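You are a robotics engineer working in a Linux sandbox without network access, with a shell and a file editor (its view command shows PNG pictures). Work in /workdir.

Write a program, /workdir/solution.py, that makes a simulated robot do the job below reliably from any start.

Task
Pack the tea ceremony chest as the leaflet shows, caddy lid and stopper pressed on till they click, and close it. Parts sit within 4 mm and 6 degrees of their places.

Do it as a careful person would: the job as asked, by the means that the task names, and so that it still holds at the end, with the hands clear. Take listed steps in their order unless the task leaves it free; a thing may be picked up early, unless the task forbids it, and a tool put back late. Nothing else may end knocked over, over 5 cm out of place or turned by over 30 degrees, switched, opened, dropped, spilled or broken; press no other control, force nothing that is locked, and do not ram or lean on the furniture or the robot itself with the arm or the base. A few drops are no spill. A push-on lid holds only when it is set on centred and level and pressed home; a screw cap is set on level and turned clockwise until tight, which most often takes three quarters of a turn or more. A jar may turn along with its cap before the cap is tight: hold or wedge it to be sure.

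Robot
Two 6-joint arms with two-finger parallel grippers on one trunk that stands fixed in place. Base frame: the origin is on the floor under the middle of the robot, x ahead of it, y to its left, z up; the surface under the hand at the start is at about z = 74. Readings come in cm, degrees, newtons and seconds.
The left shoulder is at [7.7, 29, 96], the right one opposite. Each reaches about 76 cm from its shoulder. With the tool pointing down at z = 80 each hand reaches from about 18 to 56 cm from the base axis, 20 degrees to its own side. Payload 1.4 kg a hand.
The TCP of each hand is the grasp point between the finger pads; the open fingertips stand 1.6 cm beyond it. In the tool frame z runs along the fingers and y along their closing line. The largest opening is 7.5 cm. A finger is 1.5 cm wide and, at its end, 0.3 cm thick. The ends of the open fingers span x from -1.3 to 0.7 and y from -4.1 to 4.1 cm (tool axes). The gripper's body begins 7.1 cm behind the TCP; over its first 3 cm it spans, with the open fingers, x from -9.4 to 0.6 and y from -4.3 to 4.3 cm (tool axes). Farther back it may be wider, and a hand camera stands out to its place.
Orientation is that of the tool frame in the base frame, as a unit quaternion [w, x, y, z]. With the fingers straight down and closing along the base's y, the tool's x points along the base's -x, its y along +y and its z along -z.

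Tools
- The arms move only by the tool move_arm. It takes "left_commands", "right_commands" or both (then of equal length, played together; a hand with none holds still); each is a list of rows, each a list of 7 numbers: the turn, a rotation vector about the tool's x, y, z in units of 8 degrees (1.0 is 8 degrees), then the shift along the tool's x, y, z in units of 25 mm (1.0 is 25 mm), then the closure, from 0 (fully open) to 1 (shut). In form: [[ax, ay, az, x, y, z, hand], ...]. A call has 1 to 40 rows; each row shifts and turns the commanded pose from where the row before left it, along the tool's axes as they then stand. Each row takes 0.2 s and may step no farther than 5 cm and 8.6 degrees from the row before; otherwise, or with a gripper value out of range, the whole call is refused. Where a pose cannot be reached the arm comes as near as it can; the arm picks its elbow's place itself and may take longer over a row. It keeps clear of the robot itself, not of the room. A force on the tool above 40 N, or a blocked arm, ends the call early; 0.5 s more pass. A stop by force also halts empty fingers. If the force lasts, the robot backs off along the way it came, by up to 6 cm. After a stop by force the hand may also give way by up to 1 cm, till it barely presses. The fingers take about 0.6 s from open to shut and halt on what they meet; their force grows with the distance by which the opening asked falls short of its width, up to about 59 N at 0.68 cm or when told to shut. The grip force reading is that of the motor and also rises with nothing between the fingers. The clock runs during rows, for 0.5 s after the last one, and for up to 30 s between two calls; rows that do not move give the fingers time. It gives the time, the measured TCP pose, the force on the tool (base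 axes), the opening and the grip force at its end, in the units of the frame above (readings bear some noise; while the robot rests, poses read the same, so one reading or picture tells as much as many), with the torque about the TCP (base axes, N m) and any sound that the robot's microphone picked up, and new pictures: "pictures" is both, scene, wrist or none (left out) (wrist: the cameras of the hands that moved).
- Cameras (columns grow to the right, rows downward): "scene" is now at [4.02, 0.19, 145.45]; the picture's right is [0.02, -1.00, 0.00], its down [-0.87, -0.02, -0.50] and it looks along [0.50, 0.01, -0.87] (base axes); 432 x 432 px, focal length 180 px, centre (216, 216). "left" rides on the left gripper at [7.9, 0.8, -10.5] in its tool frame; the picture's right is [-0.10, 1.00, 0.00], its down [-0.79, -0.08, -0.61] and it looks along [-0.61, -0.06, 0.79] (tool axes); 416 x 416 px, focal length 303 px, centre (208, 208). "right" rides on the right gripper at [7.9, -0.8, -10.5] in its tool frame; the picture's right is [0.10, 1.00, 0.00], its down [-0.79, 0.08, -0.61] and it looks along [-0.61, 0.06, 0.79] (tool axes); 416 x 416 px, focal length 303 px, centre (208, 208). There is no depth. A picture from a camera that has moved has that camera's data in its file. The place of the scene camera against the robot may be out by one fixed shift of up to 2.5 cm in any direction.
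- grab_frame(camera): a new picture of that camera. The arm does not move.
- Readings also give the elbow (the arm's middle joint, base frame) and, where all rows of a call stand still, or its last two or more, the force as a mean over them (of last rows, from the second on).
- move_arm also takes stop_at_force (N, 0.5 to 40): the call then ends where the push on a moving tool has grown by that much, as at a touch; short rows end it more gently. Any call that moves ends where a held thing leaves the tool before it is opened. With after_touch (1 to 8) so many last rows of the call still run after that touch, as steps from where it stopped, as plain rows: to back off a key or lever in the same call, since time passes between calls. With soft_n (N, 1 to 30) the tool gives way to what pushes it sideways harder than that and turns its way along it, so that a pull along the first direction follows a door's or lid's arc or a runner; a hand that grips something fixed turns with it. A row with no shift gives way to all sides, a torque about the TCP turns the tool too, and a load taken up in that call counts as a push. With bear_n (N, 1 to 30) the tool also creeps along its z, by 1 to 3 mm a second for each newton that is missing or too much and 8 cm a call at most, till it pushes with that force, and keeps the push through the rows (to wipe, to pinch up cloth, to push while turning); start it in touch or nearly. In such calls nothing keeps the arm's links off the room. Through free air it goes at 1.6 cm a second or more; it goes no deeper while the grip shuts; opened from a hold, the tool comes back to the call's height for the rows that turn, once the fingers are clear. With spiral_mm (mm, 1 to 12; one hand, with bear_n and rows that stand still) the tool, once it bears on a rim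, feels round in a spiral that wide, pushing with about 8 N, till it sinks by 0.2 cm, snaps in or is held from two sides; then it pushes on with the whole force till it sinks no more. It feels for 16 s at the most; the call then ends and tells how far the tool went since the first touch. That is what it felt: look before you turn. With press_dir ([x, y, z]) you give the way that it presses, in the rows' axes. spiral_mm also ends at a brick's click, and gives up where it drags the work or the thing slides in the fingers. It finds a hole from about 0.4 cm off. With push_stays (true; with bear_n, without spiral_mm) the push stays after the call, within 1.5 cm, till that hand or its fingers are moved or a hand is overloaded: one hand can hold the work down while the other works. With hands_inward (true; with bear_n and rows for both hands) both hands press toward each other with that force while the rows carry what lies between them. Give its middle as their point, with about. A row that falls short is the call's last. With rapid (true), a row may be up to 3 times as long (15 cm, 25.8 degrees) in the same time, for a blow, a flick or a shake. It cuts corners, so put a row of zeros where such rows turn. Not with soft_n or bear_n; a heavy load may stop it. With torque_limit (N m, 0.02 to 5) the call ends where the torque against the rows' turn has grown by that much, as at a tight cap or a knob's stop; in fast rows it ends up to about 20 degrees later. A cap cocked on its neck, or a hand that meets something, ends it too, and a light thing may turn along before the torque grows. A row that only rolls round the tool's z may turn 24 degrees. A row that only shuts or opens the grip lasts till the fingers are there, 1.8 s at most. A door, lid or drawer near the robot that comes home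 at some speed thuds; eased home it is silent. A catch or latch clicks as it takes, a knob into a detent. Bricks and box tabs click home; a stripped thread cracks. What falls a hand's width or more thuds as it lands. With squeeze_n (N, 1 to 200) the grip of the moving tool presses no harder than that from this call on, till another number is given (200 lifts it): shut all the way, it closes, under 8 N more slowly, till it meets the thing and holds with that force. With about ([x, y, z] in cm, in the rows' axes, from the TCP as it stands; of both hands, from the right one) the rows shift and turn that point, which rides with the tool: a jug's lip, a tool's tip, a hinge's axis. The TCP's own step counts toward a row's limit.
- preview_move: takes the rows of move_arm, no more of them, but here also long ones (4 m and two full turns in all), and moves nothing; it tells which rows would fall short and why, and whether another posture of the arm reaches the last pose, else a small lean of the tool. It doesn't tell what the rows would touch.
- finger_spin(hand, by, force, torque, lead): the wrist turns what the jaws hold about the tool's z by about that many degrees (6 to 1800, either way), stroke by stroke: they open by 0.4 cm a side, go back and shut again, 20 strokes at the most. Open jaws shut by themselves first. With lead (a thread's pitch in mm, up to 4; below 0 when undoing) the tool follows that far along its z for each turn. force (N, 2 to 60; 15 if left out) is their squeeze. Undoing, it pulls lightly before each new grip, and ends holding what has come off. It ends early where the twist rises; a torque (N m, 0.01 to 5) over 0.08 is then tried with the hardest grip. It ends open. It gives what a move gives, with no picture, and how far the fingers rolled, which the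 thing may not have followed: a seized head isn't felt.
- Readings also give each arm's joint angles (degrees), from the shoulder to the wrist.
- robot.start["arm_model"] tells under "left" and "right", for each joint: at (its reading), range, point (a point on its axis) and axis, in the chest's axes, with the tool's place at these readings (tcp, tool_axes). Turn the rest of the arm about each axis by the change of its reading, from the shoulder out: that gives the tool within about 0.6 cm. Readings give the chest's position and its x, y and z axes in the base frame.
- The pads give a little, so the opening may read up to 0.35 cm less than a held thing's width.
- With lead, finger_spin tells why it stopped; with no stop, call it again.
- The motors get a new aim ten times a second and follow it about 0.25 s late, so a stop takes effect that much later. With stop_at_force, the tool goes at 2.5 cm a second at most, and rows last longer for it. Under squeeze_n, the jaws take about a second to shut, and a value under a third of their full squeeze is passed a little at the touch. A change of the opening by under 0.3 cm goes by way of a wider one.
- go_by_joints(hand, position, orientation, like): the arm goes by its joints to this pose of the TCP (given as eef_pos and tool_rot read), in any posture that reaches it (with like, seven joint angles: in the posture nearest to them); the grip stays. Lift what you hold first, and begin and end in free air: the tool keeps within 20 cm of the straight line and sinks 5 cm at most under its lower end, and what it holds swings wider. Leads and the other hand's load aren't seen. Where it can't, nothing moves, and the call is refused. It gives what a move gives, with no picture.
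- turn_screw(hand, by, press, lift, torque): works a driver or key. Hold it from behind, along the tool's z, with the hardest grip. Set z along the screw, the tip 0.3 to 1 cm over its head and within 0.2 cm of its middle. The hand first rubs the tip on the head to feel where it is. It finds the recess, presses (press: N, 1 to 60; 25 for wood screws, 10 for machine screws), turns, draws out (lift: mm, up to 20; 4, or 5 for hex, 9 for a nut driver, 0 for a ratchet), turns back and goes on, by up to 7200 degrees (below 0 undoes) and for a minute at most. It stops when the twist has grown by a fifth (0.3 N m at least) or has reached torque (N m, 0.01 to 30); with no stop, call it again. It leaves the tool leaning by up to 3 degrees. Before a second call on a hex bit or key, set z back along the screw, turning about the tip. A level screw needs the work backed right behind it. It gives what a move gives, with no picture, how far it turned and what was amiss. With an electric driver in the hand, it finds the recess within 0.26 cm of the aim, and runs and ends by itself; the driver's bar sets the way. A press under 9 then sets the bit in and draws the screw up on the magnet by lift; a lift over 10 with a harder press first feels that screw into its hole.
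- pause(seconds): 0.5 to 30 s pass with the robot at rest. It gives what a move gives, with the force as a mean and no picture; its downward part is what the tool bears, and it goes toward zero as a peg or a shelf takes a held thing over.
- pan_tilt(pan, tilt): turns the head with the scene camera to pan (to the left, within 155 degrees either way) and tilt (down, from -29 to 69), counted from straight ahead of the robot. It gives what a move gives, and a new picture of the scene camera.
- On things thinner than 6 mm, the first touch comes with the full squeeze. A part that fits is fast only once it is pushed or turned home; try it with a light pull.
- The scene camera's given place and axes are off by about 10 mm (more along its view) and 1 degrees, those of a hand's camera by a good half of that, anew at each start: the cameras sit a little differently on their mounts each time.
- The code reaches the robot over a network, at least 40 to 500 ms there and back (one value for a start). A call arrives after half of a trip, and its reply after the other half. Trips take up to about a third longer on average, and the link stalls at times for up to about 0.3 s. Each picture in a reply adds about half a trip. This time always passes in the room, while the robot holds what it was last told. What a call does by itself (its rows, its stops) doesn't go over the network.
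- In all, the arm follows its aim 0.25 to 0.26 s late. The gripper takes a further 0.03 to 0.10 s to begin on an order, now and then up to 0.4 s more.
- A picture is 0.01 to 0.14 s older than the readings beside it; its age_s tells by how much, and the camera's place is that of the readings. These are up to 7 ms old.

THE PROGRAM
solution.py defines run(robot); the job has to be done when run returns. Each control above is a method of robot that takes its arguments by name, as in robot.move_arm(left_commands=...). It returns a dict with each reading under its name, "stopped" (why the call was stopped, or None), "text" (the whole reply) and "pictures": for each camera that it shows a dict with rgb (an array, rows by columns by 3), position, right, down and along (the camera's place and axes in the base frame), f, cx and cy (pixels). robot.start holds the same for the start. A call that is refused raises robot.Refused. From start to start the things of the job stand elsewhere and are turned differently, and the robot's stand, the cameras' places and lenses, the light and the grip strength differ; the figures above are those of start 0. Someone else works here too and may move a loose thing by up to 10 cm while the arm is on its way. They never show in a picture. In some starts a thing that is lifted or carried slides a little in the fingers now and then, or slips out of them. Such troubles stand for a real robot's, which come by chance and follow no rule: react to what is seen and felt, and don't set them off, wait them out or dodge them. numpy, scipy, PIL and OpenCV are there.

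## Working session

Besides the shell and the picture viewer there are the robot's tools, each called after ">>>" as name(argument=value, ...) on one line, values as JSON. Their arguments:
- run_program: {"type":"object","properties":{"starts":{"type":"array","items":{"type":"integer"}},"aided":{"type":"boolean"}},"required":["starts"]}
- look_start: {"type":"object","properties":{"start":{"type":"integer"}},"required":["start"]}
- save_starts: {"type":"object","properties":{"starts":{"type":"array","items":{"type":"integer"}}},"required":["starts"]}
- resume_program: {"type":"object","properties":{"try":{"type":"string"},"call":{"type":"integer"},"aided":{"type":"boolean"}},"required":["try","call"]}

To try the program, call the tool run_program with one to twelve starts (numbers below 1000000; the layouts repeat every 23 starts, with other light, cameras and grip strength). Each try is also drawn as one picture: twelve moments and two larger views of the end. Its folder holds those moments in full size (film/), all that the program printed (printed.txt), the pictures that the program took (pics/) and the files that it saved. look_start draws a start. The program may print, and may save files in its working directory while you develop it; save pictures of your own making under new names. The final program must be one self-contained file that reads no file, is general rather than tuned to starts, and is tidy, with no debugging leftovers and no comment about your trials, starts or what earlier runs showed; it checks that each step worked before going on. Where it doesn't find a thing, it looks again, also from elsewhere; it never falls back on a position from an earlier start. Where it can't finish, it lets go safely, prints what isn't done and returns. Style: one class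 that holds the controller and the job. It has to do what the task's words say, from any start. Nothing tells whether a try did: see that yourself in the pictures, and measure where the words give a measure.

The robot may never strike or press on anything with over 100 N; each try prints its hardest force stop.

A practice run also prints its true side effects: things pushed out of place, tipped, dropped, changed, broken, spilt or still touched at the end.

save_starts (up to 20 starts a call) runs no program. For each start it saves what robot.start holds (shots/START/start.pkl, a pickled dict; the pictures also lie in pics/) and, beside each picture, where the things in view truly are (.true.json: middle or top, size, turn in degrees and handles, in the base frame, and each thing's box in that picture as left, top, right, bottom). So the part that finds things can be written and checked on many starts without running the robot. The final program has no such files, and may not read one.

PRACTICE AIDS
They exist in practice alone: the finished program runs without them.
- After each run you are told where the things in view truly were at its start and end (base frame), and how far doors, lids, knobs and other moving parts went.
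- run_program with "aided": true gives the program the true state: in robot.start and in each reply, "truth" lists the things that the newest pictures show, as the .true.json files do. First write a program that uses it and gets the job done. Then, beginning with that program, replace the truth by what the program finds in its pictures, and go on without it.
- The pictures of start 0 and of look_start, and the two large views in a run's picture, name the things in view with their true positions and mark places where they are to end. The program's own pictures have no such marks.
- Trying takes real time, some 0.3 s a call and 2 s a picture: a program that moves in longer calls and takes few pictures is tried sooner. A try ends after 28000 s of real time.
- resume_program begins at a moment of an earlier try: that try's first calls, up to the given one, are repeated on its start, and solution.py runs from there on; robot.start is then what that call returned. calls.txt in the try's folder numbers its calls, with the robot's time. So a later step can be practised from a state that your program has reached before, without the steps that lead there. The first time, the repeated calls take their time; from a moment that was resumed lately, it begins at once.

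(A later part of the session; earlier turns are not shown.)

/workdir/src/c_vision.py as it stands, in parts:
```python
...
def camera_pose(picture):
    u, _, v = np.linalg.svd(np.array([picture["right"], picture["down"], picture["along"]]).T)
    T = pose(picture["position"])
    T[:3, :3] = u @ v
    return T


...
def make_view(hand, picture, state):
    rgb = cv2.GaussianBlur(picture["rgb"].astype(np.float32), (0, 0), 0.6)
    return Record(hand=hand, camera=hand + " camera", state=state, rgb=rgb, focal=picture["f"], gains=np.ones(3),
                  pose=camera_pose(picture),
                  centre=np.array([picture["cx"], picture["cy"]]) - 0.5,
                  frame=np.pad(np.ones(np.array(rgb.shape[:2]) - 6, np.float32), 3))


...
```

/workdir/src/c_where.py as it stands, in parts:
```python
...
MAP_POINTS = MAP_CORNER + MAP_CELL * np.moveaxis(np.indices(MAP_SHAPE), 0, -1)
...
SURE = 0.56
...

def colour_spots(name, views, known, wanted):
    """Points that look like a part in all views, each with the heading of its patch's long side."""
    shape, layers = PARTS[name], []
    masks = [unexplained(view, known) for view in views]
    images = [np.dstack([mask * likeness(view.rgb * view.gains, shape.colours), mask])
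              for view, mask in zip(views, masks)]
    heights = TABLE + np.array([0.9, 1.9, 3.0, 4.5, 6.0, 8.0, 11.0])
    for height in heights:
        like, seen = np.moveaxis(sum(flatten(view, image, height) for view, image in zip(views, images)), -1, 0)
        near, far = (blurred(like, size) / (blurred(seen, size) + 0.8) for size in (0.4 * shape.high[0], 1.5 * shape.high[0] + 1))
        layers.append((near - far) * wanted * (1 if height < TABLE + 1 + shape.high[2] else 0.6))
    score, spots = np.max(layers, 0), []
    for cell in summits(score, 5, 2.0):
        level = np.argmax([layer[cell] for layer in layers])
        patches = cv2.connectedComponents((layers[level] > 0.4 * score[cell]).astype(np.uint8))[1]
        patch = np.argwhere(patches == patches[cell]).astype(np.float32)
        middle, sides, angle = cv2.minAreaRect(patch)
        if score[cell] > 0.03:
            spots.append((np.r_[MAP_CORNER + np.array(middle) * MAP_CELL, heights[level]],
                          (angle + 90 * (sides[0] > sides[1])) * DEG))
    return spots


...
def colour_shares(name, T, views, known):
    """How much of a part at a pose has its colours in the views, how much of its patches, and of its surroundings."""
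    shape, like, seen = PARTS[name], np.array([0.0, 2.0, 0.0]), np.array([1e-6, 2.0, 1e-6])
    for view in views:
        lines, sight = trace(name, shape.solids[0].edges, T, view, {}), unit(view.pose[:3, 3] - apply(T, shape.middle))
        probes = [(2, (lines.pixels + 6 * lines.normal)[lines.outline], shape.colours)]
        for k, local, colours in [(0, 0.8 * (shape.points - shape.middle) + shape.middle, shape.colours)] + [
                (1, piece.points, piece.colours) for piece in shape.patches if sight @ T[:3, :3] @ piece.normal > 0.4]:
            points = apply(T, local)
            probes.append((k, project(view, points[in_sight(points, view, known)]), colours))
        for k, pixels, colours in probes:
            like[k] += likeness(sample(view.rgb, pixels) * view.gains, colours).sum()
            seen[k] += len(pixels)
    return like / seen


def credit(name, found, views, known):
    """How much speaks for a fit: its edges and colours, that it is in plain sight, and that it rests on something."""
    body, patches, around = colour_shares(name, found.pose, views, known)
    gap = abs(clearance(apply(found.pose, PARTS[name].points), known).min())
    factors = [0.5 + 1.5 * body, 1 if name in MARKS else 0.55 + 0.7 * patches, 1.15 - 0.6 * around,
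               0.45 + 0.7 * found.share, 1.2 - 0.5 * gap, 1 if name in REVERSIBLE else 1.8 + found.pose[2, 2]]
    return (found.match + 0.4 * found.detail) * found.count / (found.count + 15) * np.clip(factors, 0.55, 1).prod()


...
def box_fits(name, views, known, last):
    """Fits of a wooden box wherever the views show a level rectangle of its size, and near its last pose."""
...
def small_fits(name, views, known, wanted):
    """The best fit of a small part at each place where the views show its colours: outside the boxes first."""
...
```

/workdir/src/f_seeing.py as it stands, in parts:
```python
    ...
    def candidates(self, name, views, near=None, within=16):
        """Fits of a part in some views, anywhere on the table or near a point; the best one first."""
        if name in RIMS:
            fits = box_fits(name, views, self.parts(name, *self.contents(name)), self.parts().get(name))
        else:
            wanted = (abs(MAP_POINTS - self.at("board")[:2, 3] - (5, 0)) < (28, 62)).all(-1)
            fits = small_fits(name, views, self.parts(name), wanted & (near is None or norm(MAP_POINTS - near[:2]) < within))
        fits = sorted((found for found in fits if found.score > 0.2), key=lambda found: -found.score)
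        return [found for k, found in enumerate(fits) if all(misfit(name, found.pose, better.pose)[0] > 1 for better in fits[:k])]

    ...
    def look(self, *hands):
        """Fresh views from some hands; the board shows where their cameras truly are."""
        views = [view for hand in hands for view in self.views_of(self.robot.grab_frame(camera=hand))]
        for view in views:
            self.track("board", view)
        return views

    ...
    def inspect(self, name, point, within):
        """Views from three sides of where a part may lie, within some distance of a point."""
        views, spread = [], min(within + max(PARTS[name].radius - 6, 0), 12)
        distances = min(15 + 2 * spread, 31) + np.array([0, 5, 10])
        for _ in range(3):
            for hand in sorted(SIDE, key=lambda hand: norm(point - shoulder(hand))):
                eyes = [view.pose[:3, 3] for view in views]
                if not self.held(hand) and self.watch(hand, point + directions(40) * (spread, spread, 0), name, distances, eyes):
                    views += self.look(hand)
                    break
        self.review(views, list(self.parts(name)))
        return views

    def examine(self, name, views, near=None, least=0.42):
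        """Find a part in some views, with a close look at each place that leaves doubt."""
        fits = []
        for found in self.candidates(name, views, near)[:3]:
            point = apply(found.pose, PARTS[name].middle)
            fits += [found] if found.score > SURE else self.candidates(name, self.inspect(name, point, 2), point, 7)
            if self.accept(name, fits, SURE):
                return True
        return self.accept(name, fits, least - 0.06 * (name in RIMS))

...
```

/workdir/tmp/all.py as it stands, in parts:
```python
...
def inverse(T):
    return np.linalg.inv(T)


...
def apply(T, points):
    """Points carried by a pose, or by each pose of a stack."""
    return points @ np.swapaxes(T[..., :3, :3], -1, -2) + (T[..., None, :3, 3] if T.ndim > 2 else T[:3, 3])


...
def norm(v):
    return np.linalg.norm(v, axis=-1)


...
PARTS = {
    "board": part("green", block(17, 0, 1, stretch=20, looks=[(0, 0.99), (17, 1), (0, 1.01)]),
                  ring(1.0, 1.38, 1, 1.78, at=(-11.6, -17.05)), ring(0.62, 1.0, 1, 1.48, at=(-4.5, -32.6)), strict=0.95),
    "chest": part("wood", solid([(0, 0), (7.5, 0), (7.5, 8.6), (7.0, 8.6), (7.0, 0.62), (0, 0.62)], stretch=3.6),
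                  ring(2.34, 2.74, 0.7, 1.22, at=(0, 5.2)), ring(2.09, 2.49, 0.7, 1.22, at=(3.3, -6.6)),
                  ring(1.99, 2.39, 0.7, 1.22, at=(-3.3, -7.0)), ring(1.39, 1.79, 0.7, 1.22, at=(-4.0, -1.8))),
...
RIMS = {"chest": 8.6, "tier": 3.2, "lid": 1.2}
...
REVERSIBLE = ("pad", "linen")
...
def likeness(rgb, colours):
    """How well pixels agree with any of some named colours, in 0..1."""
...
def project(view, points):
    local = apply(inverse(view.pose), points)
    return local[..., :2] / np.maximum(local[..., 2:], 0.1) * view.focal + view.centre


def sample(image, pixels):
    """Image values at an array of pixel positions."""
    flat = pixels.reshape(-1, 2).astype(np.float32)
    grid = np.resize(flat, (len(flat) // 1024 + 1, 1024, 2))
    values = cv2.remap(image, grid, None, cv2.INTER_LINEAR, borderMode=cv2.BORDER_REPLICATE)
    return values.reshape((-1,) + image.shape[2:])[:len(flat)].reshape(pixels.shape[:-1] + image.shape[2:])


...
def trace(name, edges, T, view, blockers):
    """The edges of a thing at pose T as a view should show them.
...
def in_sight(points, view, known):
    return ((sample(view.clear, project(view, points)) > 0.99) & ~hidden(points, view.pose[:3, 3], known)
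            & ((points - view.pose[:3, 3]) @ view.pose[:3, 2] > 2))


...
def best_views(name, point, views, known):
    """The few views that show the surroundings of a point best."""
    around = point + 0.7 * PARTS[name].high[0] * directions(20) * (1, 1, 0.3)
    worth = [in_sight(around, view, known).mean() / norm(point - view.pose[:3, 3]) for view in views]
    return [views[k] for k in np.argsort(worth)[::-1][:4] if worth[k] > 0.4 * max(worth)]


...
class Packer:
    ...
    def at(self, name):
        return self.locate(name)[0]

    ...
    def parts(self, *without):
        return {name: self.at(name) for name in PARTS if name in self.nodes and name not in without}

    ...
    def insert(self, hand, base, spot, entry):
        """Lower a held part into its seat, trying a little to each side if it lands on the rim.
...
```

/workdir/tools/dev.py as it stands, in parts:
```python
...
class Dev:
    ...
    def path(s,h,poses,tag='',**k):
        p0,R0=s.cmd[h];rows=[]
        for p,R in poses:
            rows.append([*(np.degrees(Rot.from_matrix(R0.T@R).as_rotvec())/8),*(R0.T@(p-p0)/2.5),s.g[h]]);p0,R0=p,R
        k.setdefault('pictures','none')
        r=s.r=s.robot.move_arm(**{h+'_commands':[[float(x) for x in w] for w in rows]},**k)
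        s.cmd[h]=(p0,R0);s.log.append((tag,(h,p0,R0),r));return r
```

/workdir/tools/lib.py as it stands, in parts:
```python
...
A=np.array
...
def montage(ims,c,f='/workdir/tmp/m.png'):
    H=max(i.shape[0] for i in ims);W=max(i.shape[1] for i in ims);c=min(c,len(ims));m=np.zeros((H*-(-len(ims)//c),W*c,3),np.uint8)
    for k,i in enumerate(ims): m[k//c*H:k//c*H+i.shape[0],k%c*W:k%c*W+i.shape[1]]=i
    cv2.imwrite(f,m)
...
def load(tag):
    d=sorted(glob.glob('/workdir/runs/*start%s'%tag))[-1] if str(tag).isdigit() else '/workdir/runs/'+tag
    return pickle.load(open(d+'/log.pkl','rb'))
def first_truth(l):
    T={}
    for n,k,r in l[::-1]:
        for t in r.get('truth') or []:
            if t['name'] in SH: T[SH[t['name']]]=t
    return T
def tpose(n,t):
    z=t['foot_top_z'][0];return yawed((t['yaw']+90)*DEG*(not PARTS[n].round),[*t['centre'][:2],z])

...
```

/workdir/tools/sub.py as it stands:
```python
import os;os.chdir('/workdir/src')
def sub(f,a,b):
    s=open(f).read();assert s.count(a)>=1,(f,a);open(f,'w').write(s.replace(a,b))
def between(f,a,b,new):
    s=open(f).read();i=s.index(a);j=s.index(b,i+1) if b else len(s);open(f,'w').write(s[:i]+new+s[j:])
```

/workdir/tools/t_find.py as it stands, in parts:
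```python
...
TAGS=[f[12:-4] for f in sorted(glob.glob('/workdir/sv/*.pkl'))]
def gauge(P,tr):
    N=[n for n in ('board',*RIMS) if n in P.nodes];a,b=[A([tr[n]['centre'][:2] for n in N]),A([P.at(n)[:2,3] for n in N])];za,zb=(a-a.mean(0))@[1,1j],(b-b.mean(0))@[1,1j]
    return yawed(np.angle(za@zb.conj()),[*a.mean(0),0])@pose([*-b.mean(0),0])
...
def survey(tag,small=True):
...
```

View /workdir/tmp/m.png

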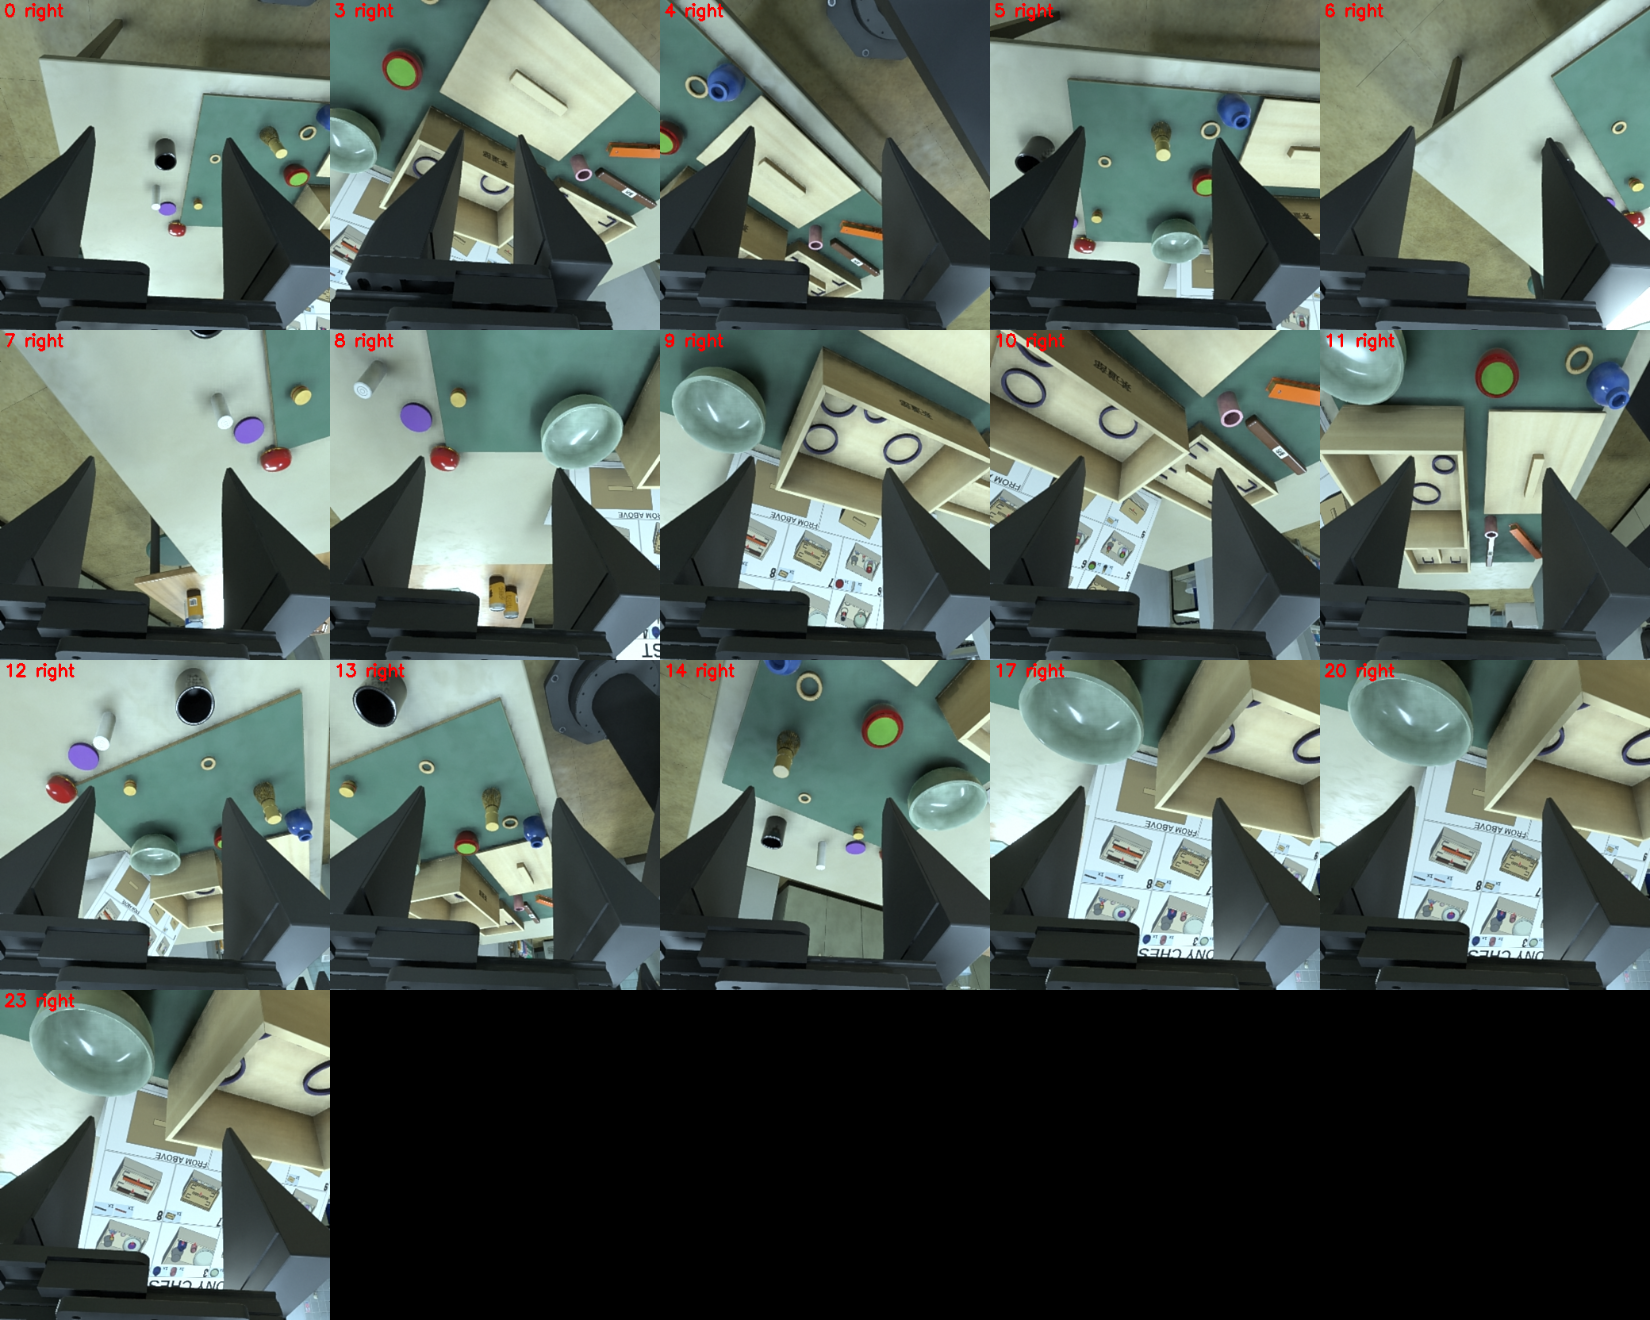

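```bash
cd /workdir/tools && cat t_find.py; ls ../sv; cat ../src/c_vision.py
```

```text
from lib import *
import lib
TAGS=[f[12:-4] for f in sorted(glob.glob('/workdir/sv/*.pkl'))]
def gauge(P,tr):
    N=[n for n in ('board',*RIMS) if n in P.nodes];a,b=[A([tr[n]['centre'][:2] for n in N]),A([P.at(n)[:2,3] for n in N])];za,zb=(a-a.mean(0))@[1,1j],(b-b.mean(0))@[1,1j]
    return yawed(np.angle(za@zb.conj()),[*a.mean(0),0])@pose([*-b.mean(0),0])
SC={}
for fn in ('box_fits','small_fits'):
    def w(name,*a,f=getattr(lib,fn)):
        r=f(name,*a);SC[name]=sorted(r,key=lambda f:-f.score);return r
    setattr(lib,fn,w)
def survey(tag,small=True):
    l=pickle.load(open(f'/workdir/sv/{tag}.pkl','rb'));P=Packer(Record(Refused=Exception,start=l[0][2]));V=[];t0=time.time()
    for i,(c,k,r) in enumerate(l):
        if i: P.note(r)
        vs=P.views_of(r)
        for v in vs: v.i=i
        V+=vs
    R=[];rv=P.review;P.review=lambda *a:(R.append(rv(*a)),R[-1])[1];P.find_board(V)
    tr=first_truth(l[:i+1]);out=[tag,str(np.array(R[1:]).astype(int)//10)];f=P.candidates
    if not small: P.candidates=lambda n,v:f(n,v) if n in RIMS else []
    P.make_map(V);G=gauge(P,tr)
    for n in list(PARTS)[1:]:
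        if n not in P.nodes: out.append('\n    MISS %s %s'%(n,['%.2f'%f.score for f in SC.get(n,[])][:4]));continue
        T=G@P.at(n);t=tr.get(n);f=SC[n][0]
        if not t: out.append(n+'?');continue
        e=apply(T,PARTS[n].middle)-t['centre'];tt=min(t['tilt'],180-t['tilt']) if n in REVERSIBLE else t['tilt'];dt=tilt_of(T)/DEG-tt;per=360 if n in MARKS else 180;dy=0 if PARTS[n].round else (yaw_of(T)/DEG-t['yaw']-90+per/2)%per-per/2
        if norm(e)>.6 or abs(dt)>6 or abs(dy)>3: out.append('\n    BAD %s %s dt%.0f dy%.0f m%.2f s%.2f'%(n,e,dt,dy,f.match,f.score))
        else: out.append('%s%.0f'%(n[:3],100*f.score))
        if n in MARKS: out.append('(%.0f/%.0f)'%tuple(100*mark_strength(n,P.at(n)@yawed(a),V,P.parts(n)) for a in (0,np.pi)))
    if small: pickle.dump((P.parts(),{h:(P.at(h+' base'),P.arms[h].errors) for h in SIDE}),open(f'/workdir/tmp/w{tag}.pkl','wb'))
    out.append('%.0fs'%(time.time()-t0))
    return P,V,' '.join(sorted(out,key=lambda s:s[0]=='\n'))
def one(tag): return survey(tag,'big' not in os.environ)[2]
if __name__=='__main__':
    from multiprocessing import Pool
    for o in Pool(2).imap(one,sys.argv[1:] or TAGS): print(o,flush=True)
0.pkl
10.pkl
100.pkl
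101.pkl
102.pkl
107.pkl
11.pkl
116.pkl
117.pkl
118.pkl
119.pkl
12.pkl
120.pkl
121.pkl
127.pkl
129.pkl
13.pkl
132.pkl
135.pkl
137.pkl
14.pkl
15.pkl
17.pkl
19.pkl
2.pkl
20.pkl
32.pkl
33.pkl
4.pkl
6.pkl
8.pkl
9.pkl
# --------------------------------------------------------------------------------- vision

def camera_pose(picture):
    u, _, v = np.linalg.svd(np.array([picture["right"], picture["down"], picture["along"]]).T)
    T = pose(picture["position"])
    T[:3, :3] = u @ v
    return T


def scatter(shift, turn, frame=None):
    """The covariance of a twist that has these spreads in the axes of a frame."""
    root = adjoint(np.eye(4) if frame is None else frame) * np.r_[np.ones(3) * shift, np.ones(3) * turn]
    return root @ root.T


FIT_FLOOR = scatter(0.02, 0.1 * DEG)


def make_view(hand, picture, state):
    rgb = cv2.GaussianBlur(picture["rgb"].astype(np.float32), (0, 0), 0.6)
    return Record(hand=hand, camera=hand + " camera", state=state, rgb=rgb, focal=picture["f"], gains=np.ones(3),
                  pose=camera_pose(picture),
                  centre=np.array([picture["cx"], picture["cy"]]) - 0.5,
                  frame=np.pad(np.ones(np.array(rgb.shape[:2]) - 6, np.float32), 3))


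def mask_robot(view, arms):
    """Mark where in a view the robot does not hide the scene."""
    view.clear = view.frame.copy()
    for hand, (tool, balls) in arms.items():
        bodies = [finger_cuts(view.state.opening[hand], side)[k:k + 2] for side in (1, -1) for k in range(len(FINGER) - 1)]
        for body in [*bodies, RAIL]:
            fill_hull(view.clear, view, apply(tool, body), 0)
        if view.hand != hand:
            for ball in balls:
                fill_hull(view.clear, view, ball[:3] + ball[3] * directions(40), 0)
    view.clear = cv2.erode(view.clear, np.ones((5, 5), np.uint8))


def project(view, points):
    local = apply(inverse(view.pose), points)
    return local[..., :2] / np.maximum(local[..., 2:], 0.1) * view.focal + view.centre


def sample(image, pixels):
    """Image values at an array of pixel positions."""
    flat = pixels.reshape(-1, 2).astype(np.float32)
    grid = np.resize(flat, (len(flat) // 1024 + 1, 1024, 2))
    values = cv2.remap(image, grid, None, cv2.INTER_LINEAR, borderMode=cv2.BORDER_REPLICATE)
    return values.reshape((-1,) + image.shape[2:])[:len(flat)].reshape(pixels.shape[:-1] + image.shape[2:])


def fill_hull(image, view, points, value):
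    points = points.reshape(-1, 3)
    points = points[(points - view.pose[:3, 3]) @ view.pose[:3, 2] > 1]
    if len(points):
        corners = np.clip(project(view, points), -9000, 9000).round().astype(np.int32)
        cv2.fillConvexPoly(image, cv2.convexHull(corners), value)


def hidden(points, eye, blockers):
    """Which of the points any of some parts hides from the eye."""
    result, sight = np.zeros(len(points), bool), unit(points - eye)
    for name, T in blockers.items():
        middle = apply(T, PARTS[name].middle) - eye
        near = ~result & (middle @ middle - (sight @ middle) ** 2 < PARTS[name].radius ** 2)
        if near.any():
            result[near] = hides(name, T, points[near], eye)
    return result


def trace(name, edges, T, view, blockers):
    """The edges of a thing at pose T as a view should show them.

    Gives pixels, outward normals, how far each moves along its normal for a twist of the thing,
    which lie on an outline, and the share of the outline that is in sight.
    """
    eye = view.pose[:3, 3]
    ray = edges[:, :3] - apply(inverse(T), eye)
    first, second = (edges[:, 6:9] * ray).sum(1) < 0, (edges[:, 9:12] * ray).sum(1) < 0
    sharp = (edges[:, 6:9] * edges[:, 9:12]).sum(1) < 0.6
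    keep = (first != second) | (first & second & sharp)
    edges, outline = edges[keep], (first != second)[keep]
    points = apply(T, edges[:, :3])
    pixels = project(view, points)
    run = project(view, points + edges[:, 3:6] @ T[:3, :3].T) - pixels
    keep = edges[:, 12] < norm(run) / 3.5
    if name in PARTS:
        keep[keep] = ~hides(name, T, points[keep], eye)
    wanted = max(keep.sum(), 1)
    keep &= (sample(view.clear, pixels) > 0.99) & ((points - eye) @ view.pose[:3, 2] > 2)
    keep[keep] = ~hidden(points[keep], eye, {other: where for other, where in blockers.items() if other != name})
    edges, pixels = edges[keep], pixels[keep]
    normal = unit(run[keep])[:, ::-1] * [1, -1]
    to_camera = inverse(view.pose) @ T
    local = apply(to_camera, edges[:, :3])
    slope = np.c_[normal, -(normal * local[:, :2]).sum(1) / local[:, 2]] * (view.focal / local[:, 2:])
    slope = slope @ to_camera[:3, :3]
    outward = np.where((slope * (edges[:, 6:9] + edges[:, 9:12])).sum(1, keepdims=True) < 0, -1, 1)
    return Record(pixels=pixels, normal=normal * outward, outline=outline[keep], share=keep.sum() / wanted,
                  moves=np.c_[slope, np.cross(edges[:, :3], slope)] * outward, strict=edges[:, 13:])


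def edge_peaks(view, lines, reach, colours, fussy):
    """Edges across each traced point: their offsets in pixels and their strengths in 0..1."""
    offsets = np.arange(-2 * reach - 4, 2 * reach + 5) / 2
    across = lines.pixels[:, None] + offsets[:, None] * lines.normal[:, None]
    along = (lines.normal[:, ::-1] * [1, -1])[:, None]
    rgb = sum(sample(view.rgb, across + step * along) for step in (-1.3, 0, 1.3)) / 3
    rise = norm(rgb[:, 2:] - rgb[:, :-2]).astype(np.float32)
    around = cv2.dilate(rise, np.ones((1, 11), np.uint8))[:, 3:-3]
    before, here, after = rise[:, 2:-4], rise[:, 3:-3], rise[:, 4:-2]
    sharpness = np.maximum(here - 0.5 * np.minimum(rise[:, :-6], rise[:, 6:]), 0) ** 2
    noise = 3.0 + 0.025 * rgb[:, 4:-4].mean(-1)
    strength = (here > before) * (here >= after) * sharpness / (sharpness + noise ** 2) * here / (around + 1e-6)
    if colours:
        strength *= 1 - fussy * lines.strict * (1 - likeness(rgb[:, :-8] * view.gains, colours))
    return offsets[4:-4] + np.clip(0.25 * (before - after) / np.minimum(before - 2 * here + after, -1e-6),
                                   -0.25, 0.25), strength


def best_shift(moves, strength, reach):
    """The most likely way, in units of its uncertainty, to move traced points onto edges."""
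    rng = np.random.default_rng(0)
    _, spread, modes = np.linalg.svd(moves / np.sqrt(len(moves)), full_matrices=False)
    moves, rows = moves @ modes.T, np.arange(len(moves))
    width, best = max(1.0, spread[0] / 3), np.zeros((1, 6))
    tries = 1.2 * rng.normal(size=(1200, 6)) * np.minimum(1, spread / width)
    while True:
        tries = np.vstack([best, tries])
        table = np.minimum(cv2.GaussianBlur(strength.astype(np.float32), (0, 1), 2 * width) * 5 * width, 1)
        column = np.clip(2 * (tries @ moves.T + reach) + 0.5, 0, 4 * reach).astype(int)
        score = table[rows, column].mean(1) * min(40, len(moves) / 1.5) - 0.5 * (tries ** 2).sum(1)
        best = tries[np.argsort(-score)[:30]]
        if width < 0.9:
            return best[0] @ modes
        width *= 0.72
        tries = np.repeat(best, 20, 0) + rng.normal(size=(600, 6)) * np.minimum(0.5, 0.7 * width / (spread + 1e-9))


def fit(name, edges, T, covariance, views, blockers, fussy=1.0):
    """Fit a thing to the edges in some views, from a pose and its covariance (own axes); fussy weighs its colours.

    Gives the pose, the information that the edges hold, and the share of them that was found.
    """
    values, vectors = np.linalg.eigh(covariance)
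    root = vectors * np.sqrt(values.clip(1e-12))
    colours = PARTS[name].colours if name in PARTS else ["black", "grey"]
    z = np.zeros(6)
    for width in (None, 2.0, 1.2, 0.9):
        traced = [(view, trace(name, edges, T @ nudge(root @ z), view, blockers)) for view in views]
        traced = [(view, lines) for view, lines in traced if len(lines.pixels) >= 8]
        if not traced:
            return None
        moves = np.vstack([lines.moves for _, lines in traced])
        scaled = moves @ root
        reach = int(2 * width + 1) if width else int(np.clip(3.5 * norm(scaled).max(), 4, 90))
        offset, strength = map(np.vstack, zip(*(edge_peaks(*pair, reach, colours, fussy) for pair in traced)))
        if width is None:
            some = slice(None, None, len(moves) // 350 + 1)
            z = best_shift(scaled[some], strength[some], reach)
            continue
        chosen = np.arange(len(moves)), (strength * np.exp(-0.5 * (offset / width) ** 2)).argmax(1)
        offset, strength, before = offset[chosen], strength[chosen], z
        variance = 0.25 * max(1, len(moves) / (30 * len(traced)))
        for _ in range(4):
            left = offset - scaled @ (z - before)
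            weight = strength ** 2 / (1 + (left / (0.6 * width)) ** 2) / variance
            z = np.linalg.solve(scaled.T * weight @ scaled + np.eye(6),
                                scaled.T * weight @ (offset + scaled @ before))
    found = np.minimum(1, 1.3 * strength) * np.exp(-0.5 * (left / 0.8) ** 2)
    outline = np.concatenate([lines.outline for _, lines in traced])
    worth = np.where(outline, 1.0, 0.5) * (1 + 4 * (name in MARKS) * unit(moves[:, :3])[:, 1] ** 2)
    return Record(pose=T @ nudge(root @ z), information=moves.T * weight @ moves, surprise=norm(z),
                  pull=moves.T * weight @ (offset + scaled @ before), count=len(moves),
                  share=max(lines.share for _, lines in traced), match=found @ worth / worth.sum(),
                  detail=(found - 0.35) @ ~outline / len(found))


@lru_cache(64)
def finger_edges(opening):
    cuts = [finger_cuts(opening, side)[:-2] for side in (1, -1)]
    edges = np.vstack([loft_edges(np.concatenate([c[:1].mean(1, keepdims=True) + 0 * c[:1], c])) for c in cuts])
    edges[:, 13] = 0.6
    return edges
```

```bash
cd /workdir/tools && cat > mksv.py <<'E'
from lib import *
for tag in sys.argv[1:]:
    l=load(tag)[:15];pickle.dump(l,open('/workdir/sv/%s.pkl'%tag.split('start')[1],'wb'))
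E
python mksv.py 028_start16 028_start1 028_start21 028_start22 028_start3; ls ../shots/0 ../shots/0/pics; rm -f ../tmp/m.png; python - <<'E'
from lib import *
ims=[]
for s in list(range(23))+[39]:
    im=cv2.imread(glob.glob('/workdir/shots/%d/pics/*scene.png'%s)[0])[40:300];im=cv2.resize(im,None,fx=.66,fy=.66,interpolation=cv2.INTER_AREA);cv2.putText(im,str(s),(5,20),0,.7,(0,0,255),2);ims.append(im)
montage(ims,6)
E
```

```text
../shots/0:
pics
start.pkl

../shots/0/pics:
000_left.json
000_left.png
000_left.true.json
000_right.json
000_right.png
000_right.true.json
000_scene.json
000_scene.png
000_scene.true.json
```

View /workdir/tmp/m.png

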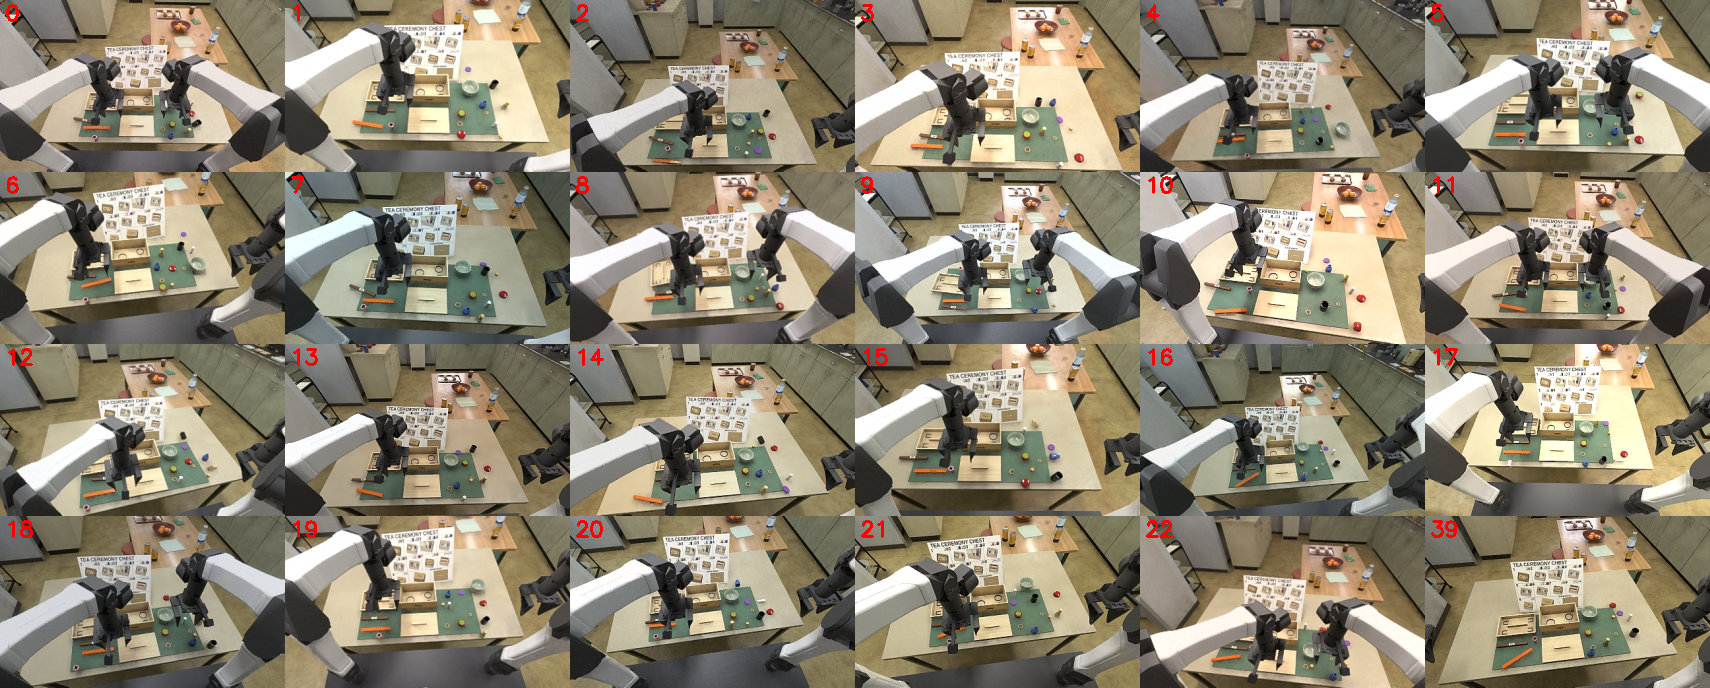

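```bash
cd /workdir/tools && rm -f ../tmp/m.png; cat > ../tmp/q.py <<'E'
import sys;sys.path.insert(0,'/workdir/tools')
from t_find import *
def meas(c): r,g,b=np.log(c+8).T;return np.median(np.c_[r-g,b-g,(r+g+b)/3],0)
def one(tag):
    P,V,o=survey(tag);l=pickle.load(open(f'/workdir/sv/{tag}.pkl','rb'));tr=first_truth(l);G=gauge(P,tr);out=[o]
    T=P.at('linen') if 'linen' in P.nodes else inverse(G)@tpose('linen',tr['linen']);known=P.parts('linen');ims=[]
    pickle.dump((V,known,T),open(f'/workdir/tmp/lin{tag}.pkl','wb'))
    for v in best_views('linen',apply(T,PARTS['linen'].middle),V,known):
        ln=trace('linen',PARTS['linen'].edges,T,v,{});sh=PARTS['linen']
        a=sample(v.rgb,project(v,apply(T,.6*(sh.points-sh.middle)+sh.middle)))*v.gains;b=sample(v.rgb,(ln.pixels+7*ln.normal)[ln.outline])*v.gains
        out.append('   %s %d body %s %.2f around %s %.2f gains %s'%(v.hand,v.i,meas(a),likeness(a,['white']).mean(),meas(b),likeness(b,['white']).mean(),v.gains))
    return '\n'.join(out)
from multiprocessing import Pool
for o in Pool(2).imap(one,['16','3','14','17','20','1']): print(o)
E
python ../tmp/q.py
```

```text
16 [192 191 190 192] che69 tie56 lid81 bow62 pad88 jar79 cad79 cap60 fan86 (86/27) hol75 cas74 (88/56) tub57 whi72 sto80 58s 
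    MISS linen ['0.37', '0.28', '0.26', '0.25']
   right 12 body [ 0.01 -0.    5.19] 0.87 around [ 0.02 -0.02  5.3 ] 0.89 gains [1.09 0.95 0.97]
   right 7 body [ 0.   -0.04  4.99] 0.85 around [ 0.02 -0.04  5.25] 0.95 gains [1.09 0.95 0.97]
   right 8 body [ 0.01 -0.07  4.75] 0.54 around [ 0.02 -0.04  5.12] 0.98 gains [1.09 0.95 0.97]
   right 14 body [-0.01  0.03  5.2 ] 1.00 around [ 0.02 -0.04  5.33] 1.00 gains [1.09 0.95 0.97]
3 [171 170 170 168] che68 tie63 lid65 bow76 pad83 jar68 cad74 cap64 fan62 (80/27) hol57 cas77 (90/58) tub62 whi71 lin75 47s 
    MISS stopper ['0.46', '0.19', '0.18', '0.10']
   right 5 body [-0.05  0.08  5.36] 0.78 around [ 0.04 -0.09  5.05] 0.32 gains [0.76 0.8  0.88]
   right 13 body [ 0.01 -0.04  5.05] 1.00 around [ 0.04 -0.13  4.79] 0.00 gains [0.76 0.8  0.88]
   right 0 body [ 0.01 -0.05  4.86] 0.72 around [ 0.03 -0.1   4.76] 0.11 gains [0.76 0.8  0.88]
14 [162 163 162 162] che67 tie62 lid80 bow62 pad80 jar81 cad73 cap73 fan62 (82/17) hol58 cas82 (93/57) tub77 whi73 sto61 lin58 51s
   right 13 body [ 0.01 -0.07  4.9 ] 0.44 around [ 0.02 -0.06  5.31] 0.74 gains [0.81 0.81 0.84]
   right 12 body [ 0.01 -0.05  5.14] 0.84 around [ 0.02 -0.05  5.26] 0.83 gains [0.81 0.81 0.84]
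   right 5 body [ 0.03 -0.06  5.02] 0.54 around [ 0.   -0.09  5.33] 0.20 gains [0.81 0.81 0.84]
   right 0 body [ 0.04 -0.1   4.81] 0.09 around [ 0.02 -0.08  5.25] 0.33 gains [0.81 0.81 0.84]
17 [157 174 169 174] che77 tie68 lid78 bow64 pad82 jar70 cad63 cap72 fan84 (89/21) hol61 cas81 (87/56) whi68 sto70 lin60 47s 
    MISS tube ['0.49', '0.30', '0.27', '0.06']
   right 13 body [-0.    0.07  5.47] 1.00 around [ 0.04 -0.08  5.18] 0.18 gains [0.91 0.92 1.  ]
   right 5 body [-0.01  0.07  5.51] 1.00 around [ 0.05 -0.1   5.15] 0.02 gains [0.91 0.92 1.  ]
   right 6 body [-0.01  0.08  5.51] 1.00 around [ 0.04 -0.08  5.25] 0.30 gains [0.91 0.92 1.  ]
   right 14 body [-0.01  0.07  5.51] 1.00 around [ 0.05 -0.07  5.26] 0.39 gains [0.91 0.92 1.  ]
20 [172 167 102 104] che68 tie59 lid75 bow60 pad79 jar59 cad78 cap69 fan93 (87/13) hol71 cas81 (91/57) whi65 sto78 63s 
    MISS tube ['0.54', '0.31', '0.23', '0.17'] 
    MISS linen ['0.53', '0.51', '0.39', '0.39']
   right 12 body [0.06 0.01 5.5 ] 0.78 around [ 0.06 -0.07  5.26] 0.44 gains [1.15 1.11 1.14]
   right 7 body [ 0.06 -0.02  5.53] 0.56 around [ 0.07 -0.09  5.41] 0.32 gains [1.15 1.11 1.14]
   right 13 body [ 0.07 -0.09  5.38] 0.41 around [ 0.07 -0.1   5.34] 0.20 gains [1.15 1.11 1.14]
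   right 14 body [ 0.07 -0.05  5.44] 0.48 around [ 0.07 -0.1   5.36] 0.09 gains [1.15 1.11 1.14]
1 [163 163 163 160] che71 tie71 lid86 bow71 pad87 jar76 cad82 cap65 fan72 (86/18) hol67 cas82 (90/59) tub62 whi75 sto82 lin77 36s
   right 5 body [ 0.02 -0.08  4.82] 0.44 around [-0.17 -0.11  4.75] 0.00 gains [0.94 0.91 0.95]
   right 13 body [ 0.04 -0.06  5.24] 0.73 around [-0.18 -0.12  4.8 ] 0.00 gains [0.94 0.91 0.95]
   right 6 body [ 0.03 -0.09  4.91] 0.23 around [-0.17 -0.12  4.76] 0.00 gains [0.94 0.91 0.95]
   right 14 body [ 0.03 -0.05  5.  ] 0.93 around [ 0.03 -0.1   5.3 ] 0.02 gains [0.94 0.91 0.95]
```

```bash
cd /workdir/tools && rm -f ../tmp/m.png; cat > ../tmp/q.py <<'E'
import sys;sys.path.insert(0,'/workdir/tools')
from lib import *
L=A([[18,-19,0],[18,19,0],[33,19,24],[33,-19,24.]])
ims=[]
for tag in ('16','14','20'):
    V,known,T=pickle.load(open(f'/workdir/tmp/lin{tag}.pkl','rb'))
    pts=apply(known['board'],L)
    w=[in_sight(np.linspace(pts,np.roll(pts,1,0),8).reshape(-1,3),v,known).mean() for v in V]
    for k in np.argsort(w)[::-1][:4]:
        v=V[k];im=v.rgb.clip(0,255).astype(np.uint8)[...,::-1].copy();cv2.polylines(im,[project(v,pts).round().astype(np.int32)],True,(255,0,255),1);ims.append(im)
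montage(ims,4)
E
python ../tmp/q.py
```

```text
(no output)
```

View /workdir/tmp/m.png

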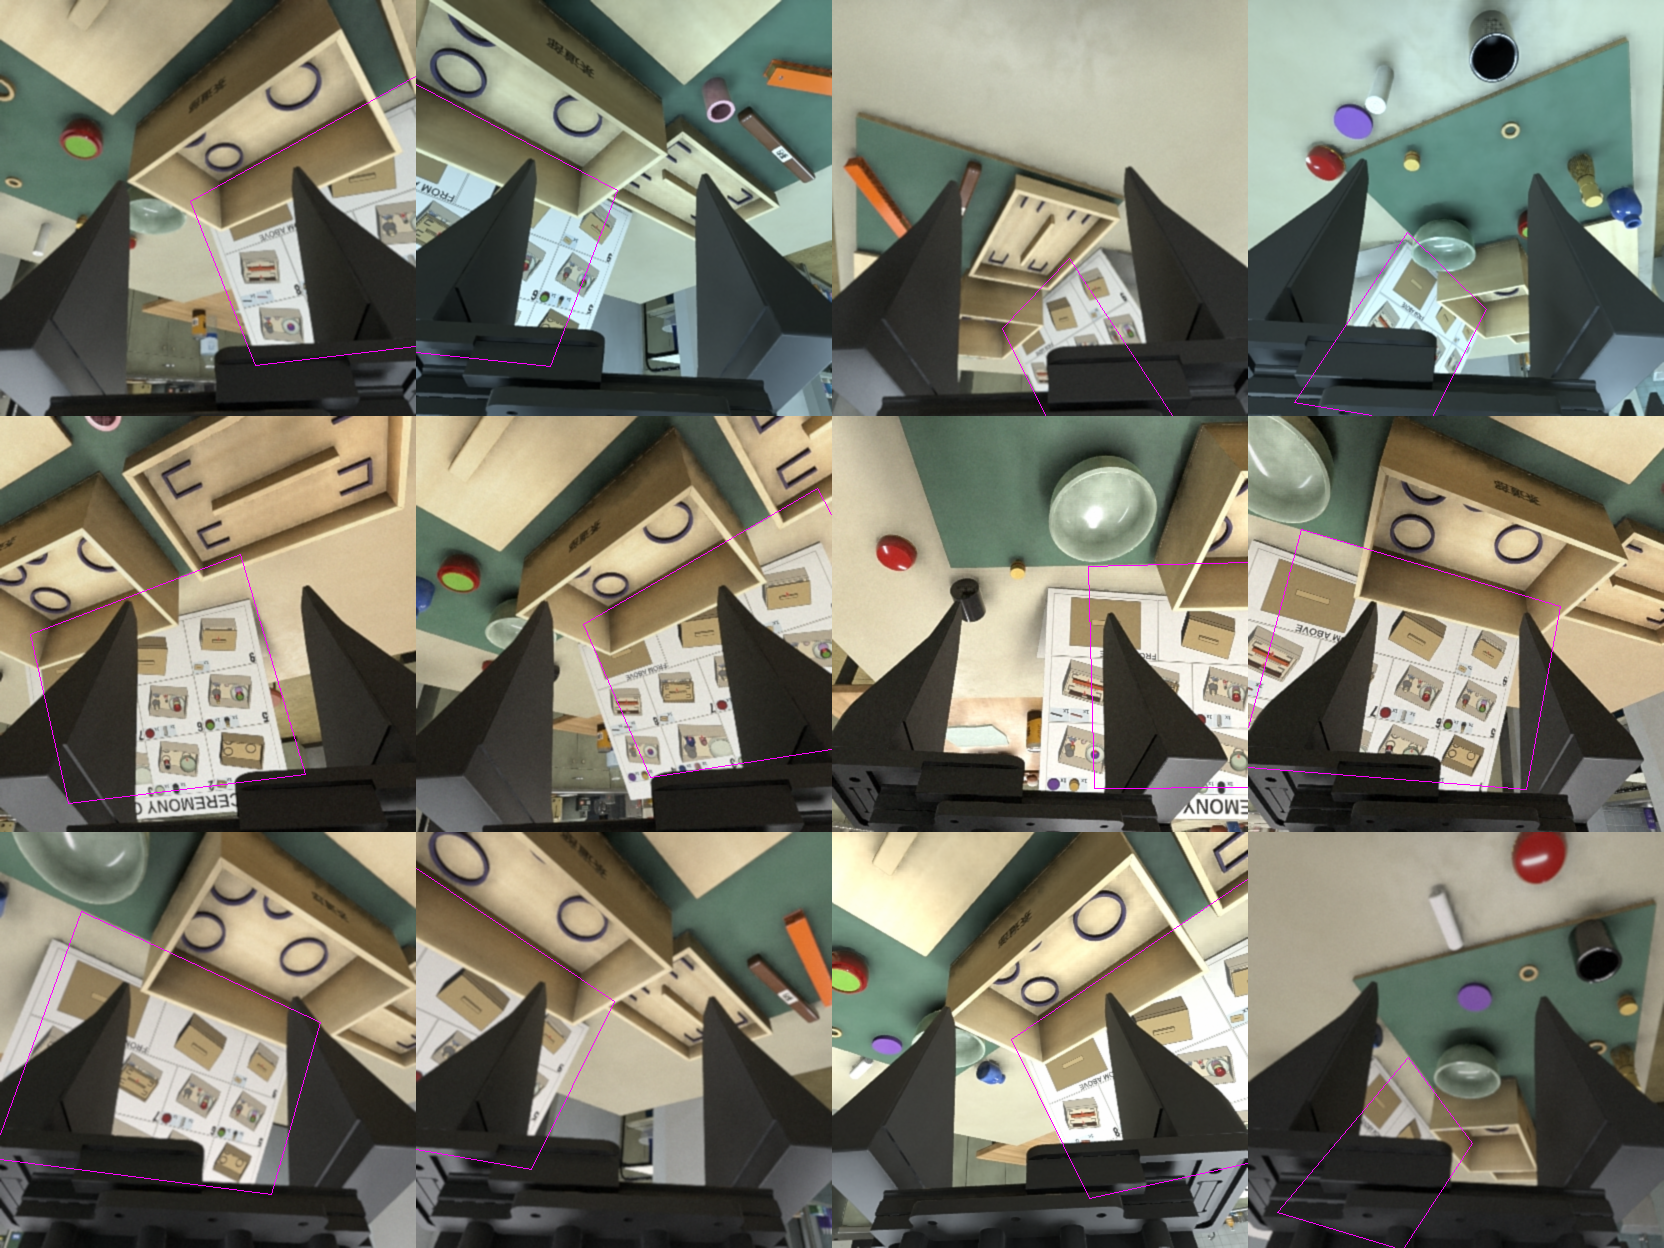

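```bash
cd /workdir/src && PYTHONPATH=../tools python - <<'E'
from sub import *
sub('c_vision.py','''    return Record(hand=hand, camera=hand + " camera", state=state, rgb=rgb, focal=picture["f"], gains=np.ones(3),
                  pose=camera_pose(picture),
''','''    background = cv2.resize(cv2.medianBlur(rgb[2::4, 2::4].astype(np.uint8), 21), rgb.shape[1::-1])
    return Record(hand=hand, camera=hand + " camera", state=state, rgb=rgb, focal=picture["f"], gains=np.ones(3),
                  pose=camera_pose(picture), contrast=np.clip(norm(rgb - background) / 16 - 0.5, 0, 1),
''')
sub('c_where.py','''def colour_spots(name, views, known, wanted):''','''def resemblance(view, colours, pixels=None):
    """How well a view, or some of its pixels, shows any of some colours.  White must stand out, for the table is pale too."""
    rgb, contrast = (image if pixels is None else sample(image, pixels) for image in (view.rgb, view.contrast))
    return likeness(rgb * view.gains, colours) * (contrast if "white" in colours else 1)


def on_leaflet(board, points):
    """Which of some points lie behind the board, where the leaflet stands with its white paper and its pictures."""
    x, y = np.moveaxis((points[..., :2] - board[:2, 3]) @ board[:2, :2], -1, 0)
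    return (x > 17.2) & (abs(y) < 24)


def colour_spots(name, views, known, wanted):''')
sub('c_where.py','''    images = [np.dstack([mask * likeness(view.rgb * view.gains, shape.colours), mask])
              for view, mask in zip(views, masks)]
''','''    images = [np.dstack([mask * resemblance(view, shape.colours), mask]) for view, mask in zip(views, masks)]
    wanted = wanted * (1 - 0.7 * on_leaflet(known["board"], MAP_POINTS))
''')
sub('c_where.py','likeness(sample(view.rgb, pixels) * view.gains, colours).sum()','resemblance(view, colours, pixels).sum()')
sub('c_where.py','''1 if name in REVERSIBLE else 1.8 + found.pose[2, 2]]
''','''1 if name in REVERSIBLE else 1.8 + found.pose[2, 2],
               name != "linen" or not on_leaflet(known["board"], apply(found.pose, PARTS[name].middle))]
''')
sub('f_seeing.py','''        if name in RIMS:
            fits = box_fits(''','''        if not views:
            return []
        if name in RIMS:
            fits = box_fits(''')
sub('f_seeing.py','''                    views += self.look(hand)
                    break
''','''                    views += [view for view in self.look(hand) if all(norm(view.pose[:3, 3] - eye) > 4 for eye in eyes)]
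                    if len(views) > len(eyes):
                        break
''')
sub('f_seeing.py','''            fits += [found] if found.score > SURE else self.candidates(name, self.inspect(name, point, 2), point, 7)
''','''            if found.score > SURE:
                fits.append(found)
            else:
                close = self.inspect(name, point, 2)
                fits += self.candidates(name, close if len(close) > 1 else close + views, point, 7)
''')
E
cd ../tools; cat > t_lin.py <<'E'
from t_find import *
def one(tag):
    f=f'/workdir/tmp/lin{tag}.pkl'
    if not os.path.exists(f):
        P,V,o=survey(tag);tr=first_truth(pickle.load(open(f'/workdir/sv/{tag}.pkl','rb')))
        if 'linen' not in tr: return tag+' no truth'
        pickle.dump((V,P.parts('linen'),apply(inverse(gauge(P,tr)),A(tr['linen']['centre']))),open(f,'wb'))
    V,known,c=pickle.load(open(f,'rb'))
    for v in V: v.contrast=make_view(v.hand,dict(rgb=v.rgb,f=1,cx=0,cy=0,position=[0]*3,right=[1,0,0],down=[0,1,0],along=[0,0,1]),None).contrast
    wanted=(abs(MAP_POINTS-known['board'][:2,3]-(5,0))<(28,62)).all(-1)
    sp=colour_spots('linen',V,known,wanted);lib.SURE=2;F=small_fits('linen',V,known,wanted);lib.SURE=.56
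    return '%s %s %s | '%(tag,c.round(),''.join('T' if norm(p[:2]-c[:2])<3 else '.' for p,y in sp))+' '.join('%.2f%s'%(f.score,'*' if norm(apply(f.pose,PARTS['linen'].middle)-c)<.8 else '') for f in F)
if __name__=='__main__':
    from multiprocessing import Pool
    for o in Pool(2).imap(one,sys.argv[1:] or TAGS): print(o,flush=True)
E
rm ../tmp/lin*.pkl; timeout 570 python t_lin.py 16 3 14 17 20 1 22 21 15 19
```

```text
16 [ 54. -46.  77.] ..... | 0.30 0.21 0.28 0.26 0.23 0.37 0.37 0.29 0.21 0.23
3 [ 25. -30.  77.] T.... | 0.75* 0.37 0.32 0.35 0.28
14 [ 40. -49.  77.] T.... | 0.68* 0.21 0.24 0.08 0.38
17 [ 34. -34.  75.] TT... | 0.60* 0.60* 0.28 0.36 0.11
20 [ 51. -43.  75.] TT... | 0.52* 0.53* 0.08 0.18 0.05
1 [ 32. -32.  78.] T.... | 0.77* 0.23 0.32 0.36 0.38
22 [ 65. -10.  78.] .T... | 0.52 0.76* 0.19 0.11 0.29
21 [ 61. -22.  78.] .T... | 0.26 0.69* 0.23 0.22 0.18
15 [ 62. -18.  78.] ..T.. | 0.28 0.34 0.59* 0.34 0.24
19 [ 44. -17.  78.] T.... | 0.78* 0.35 0.21 0.33 0.07
```

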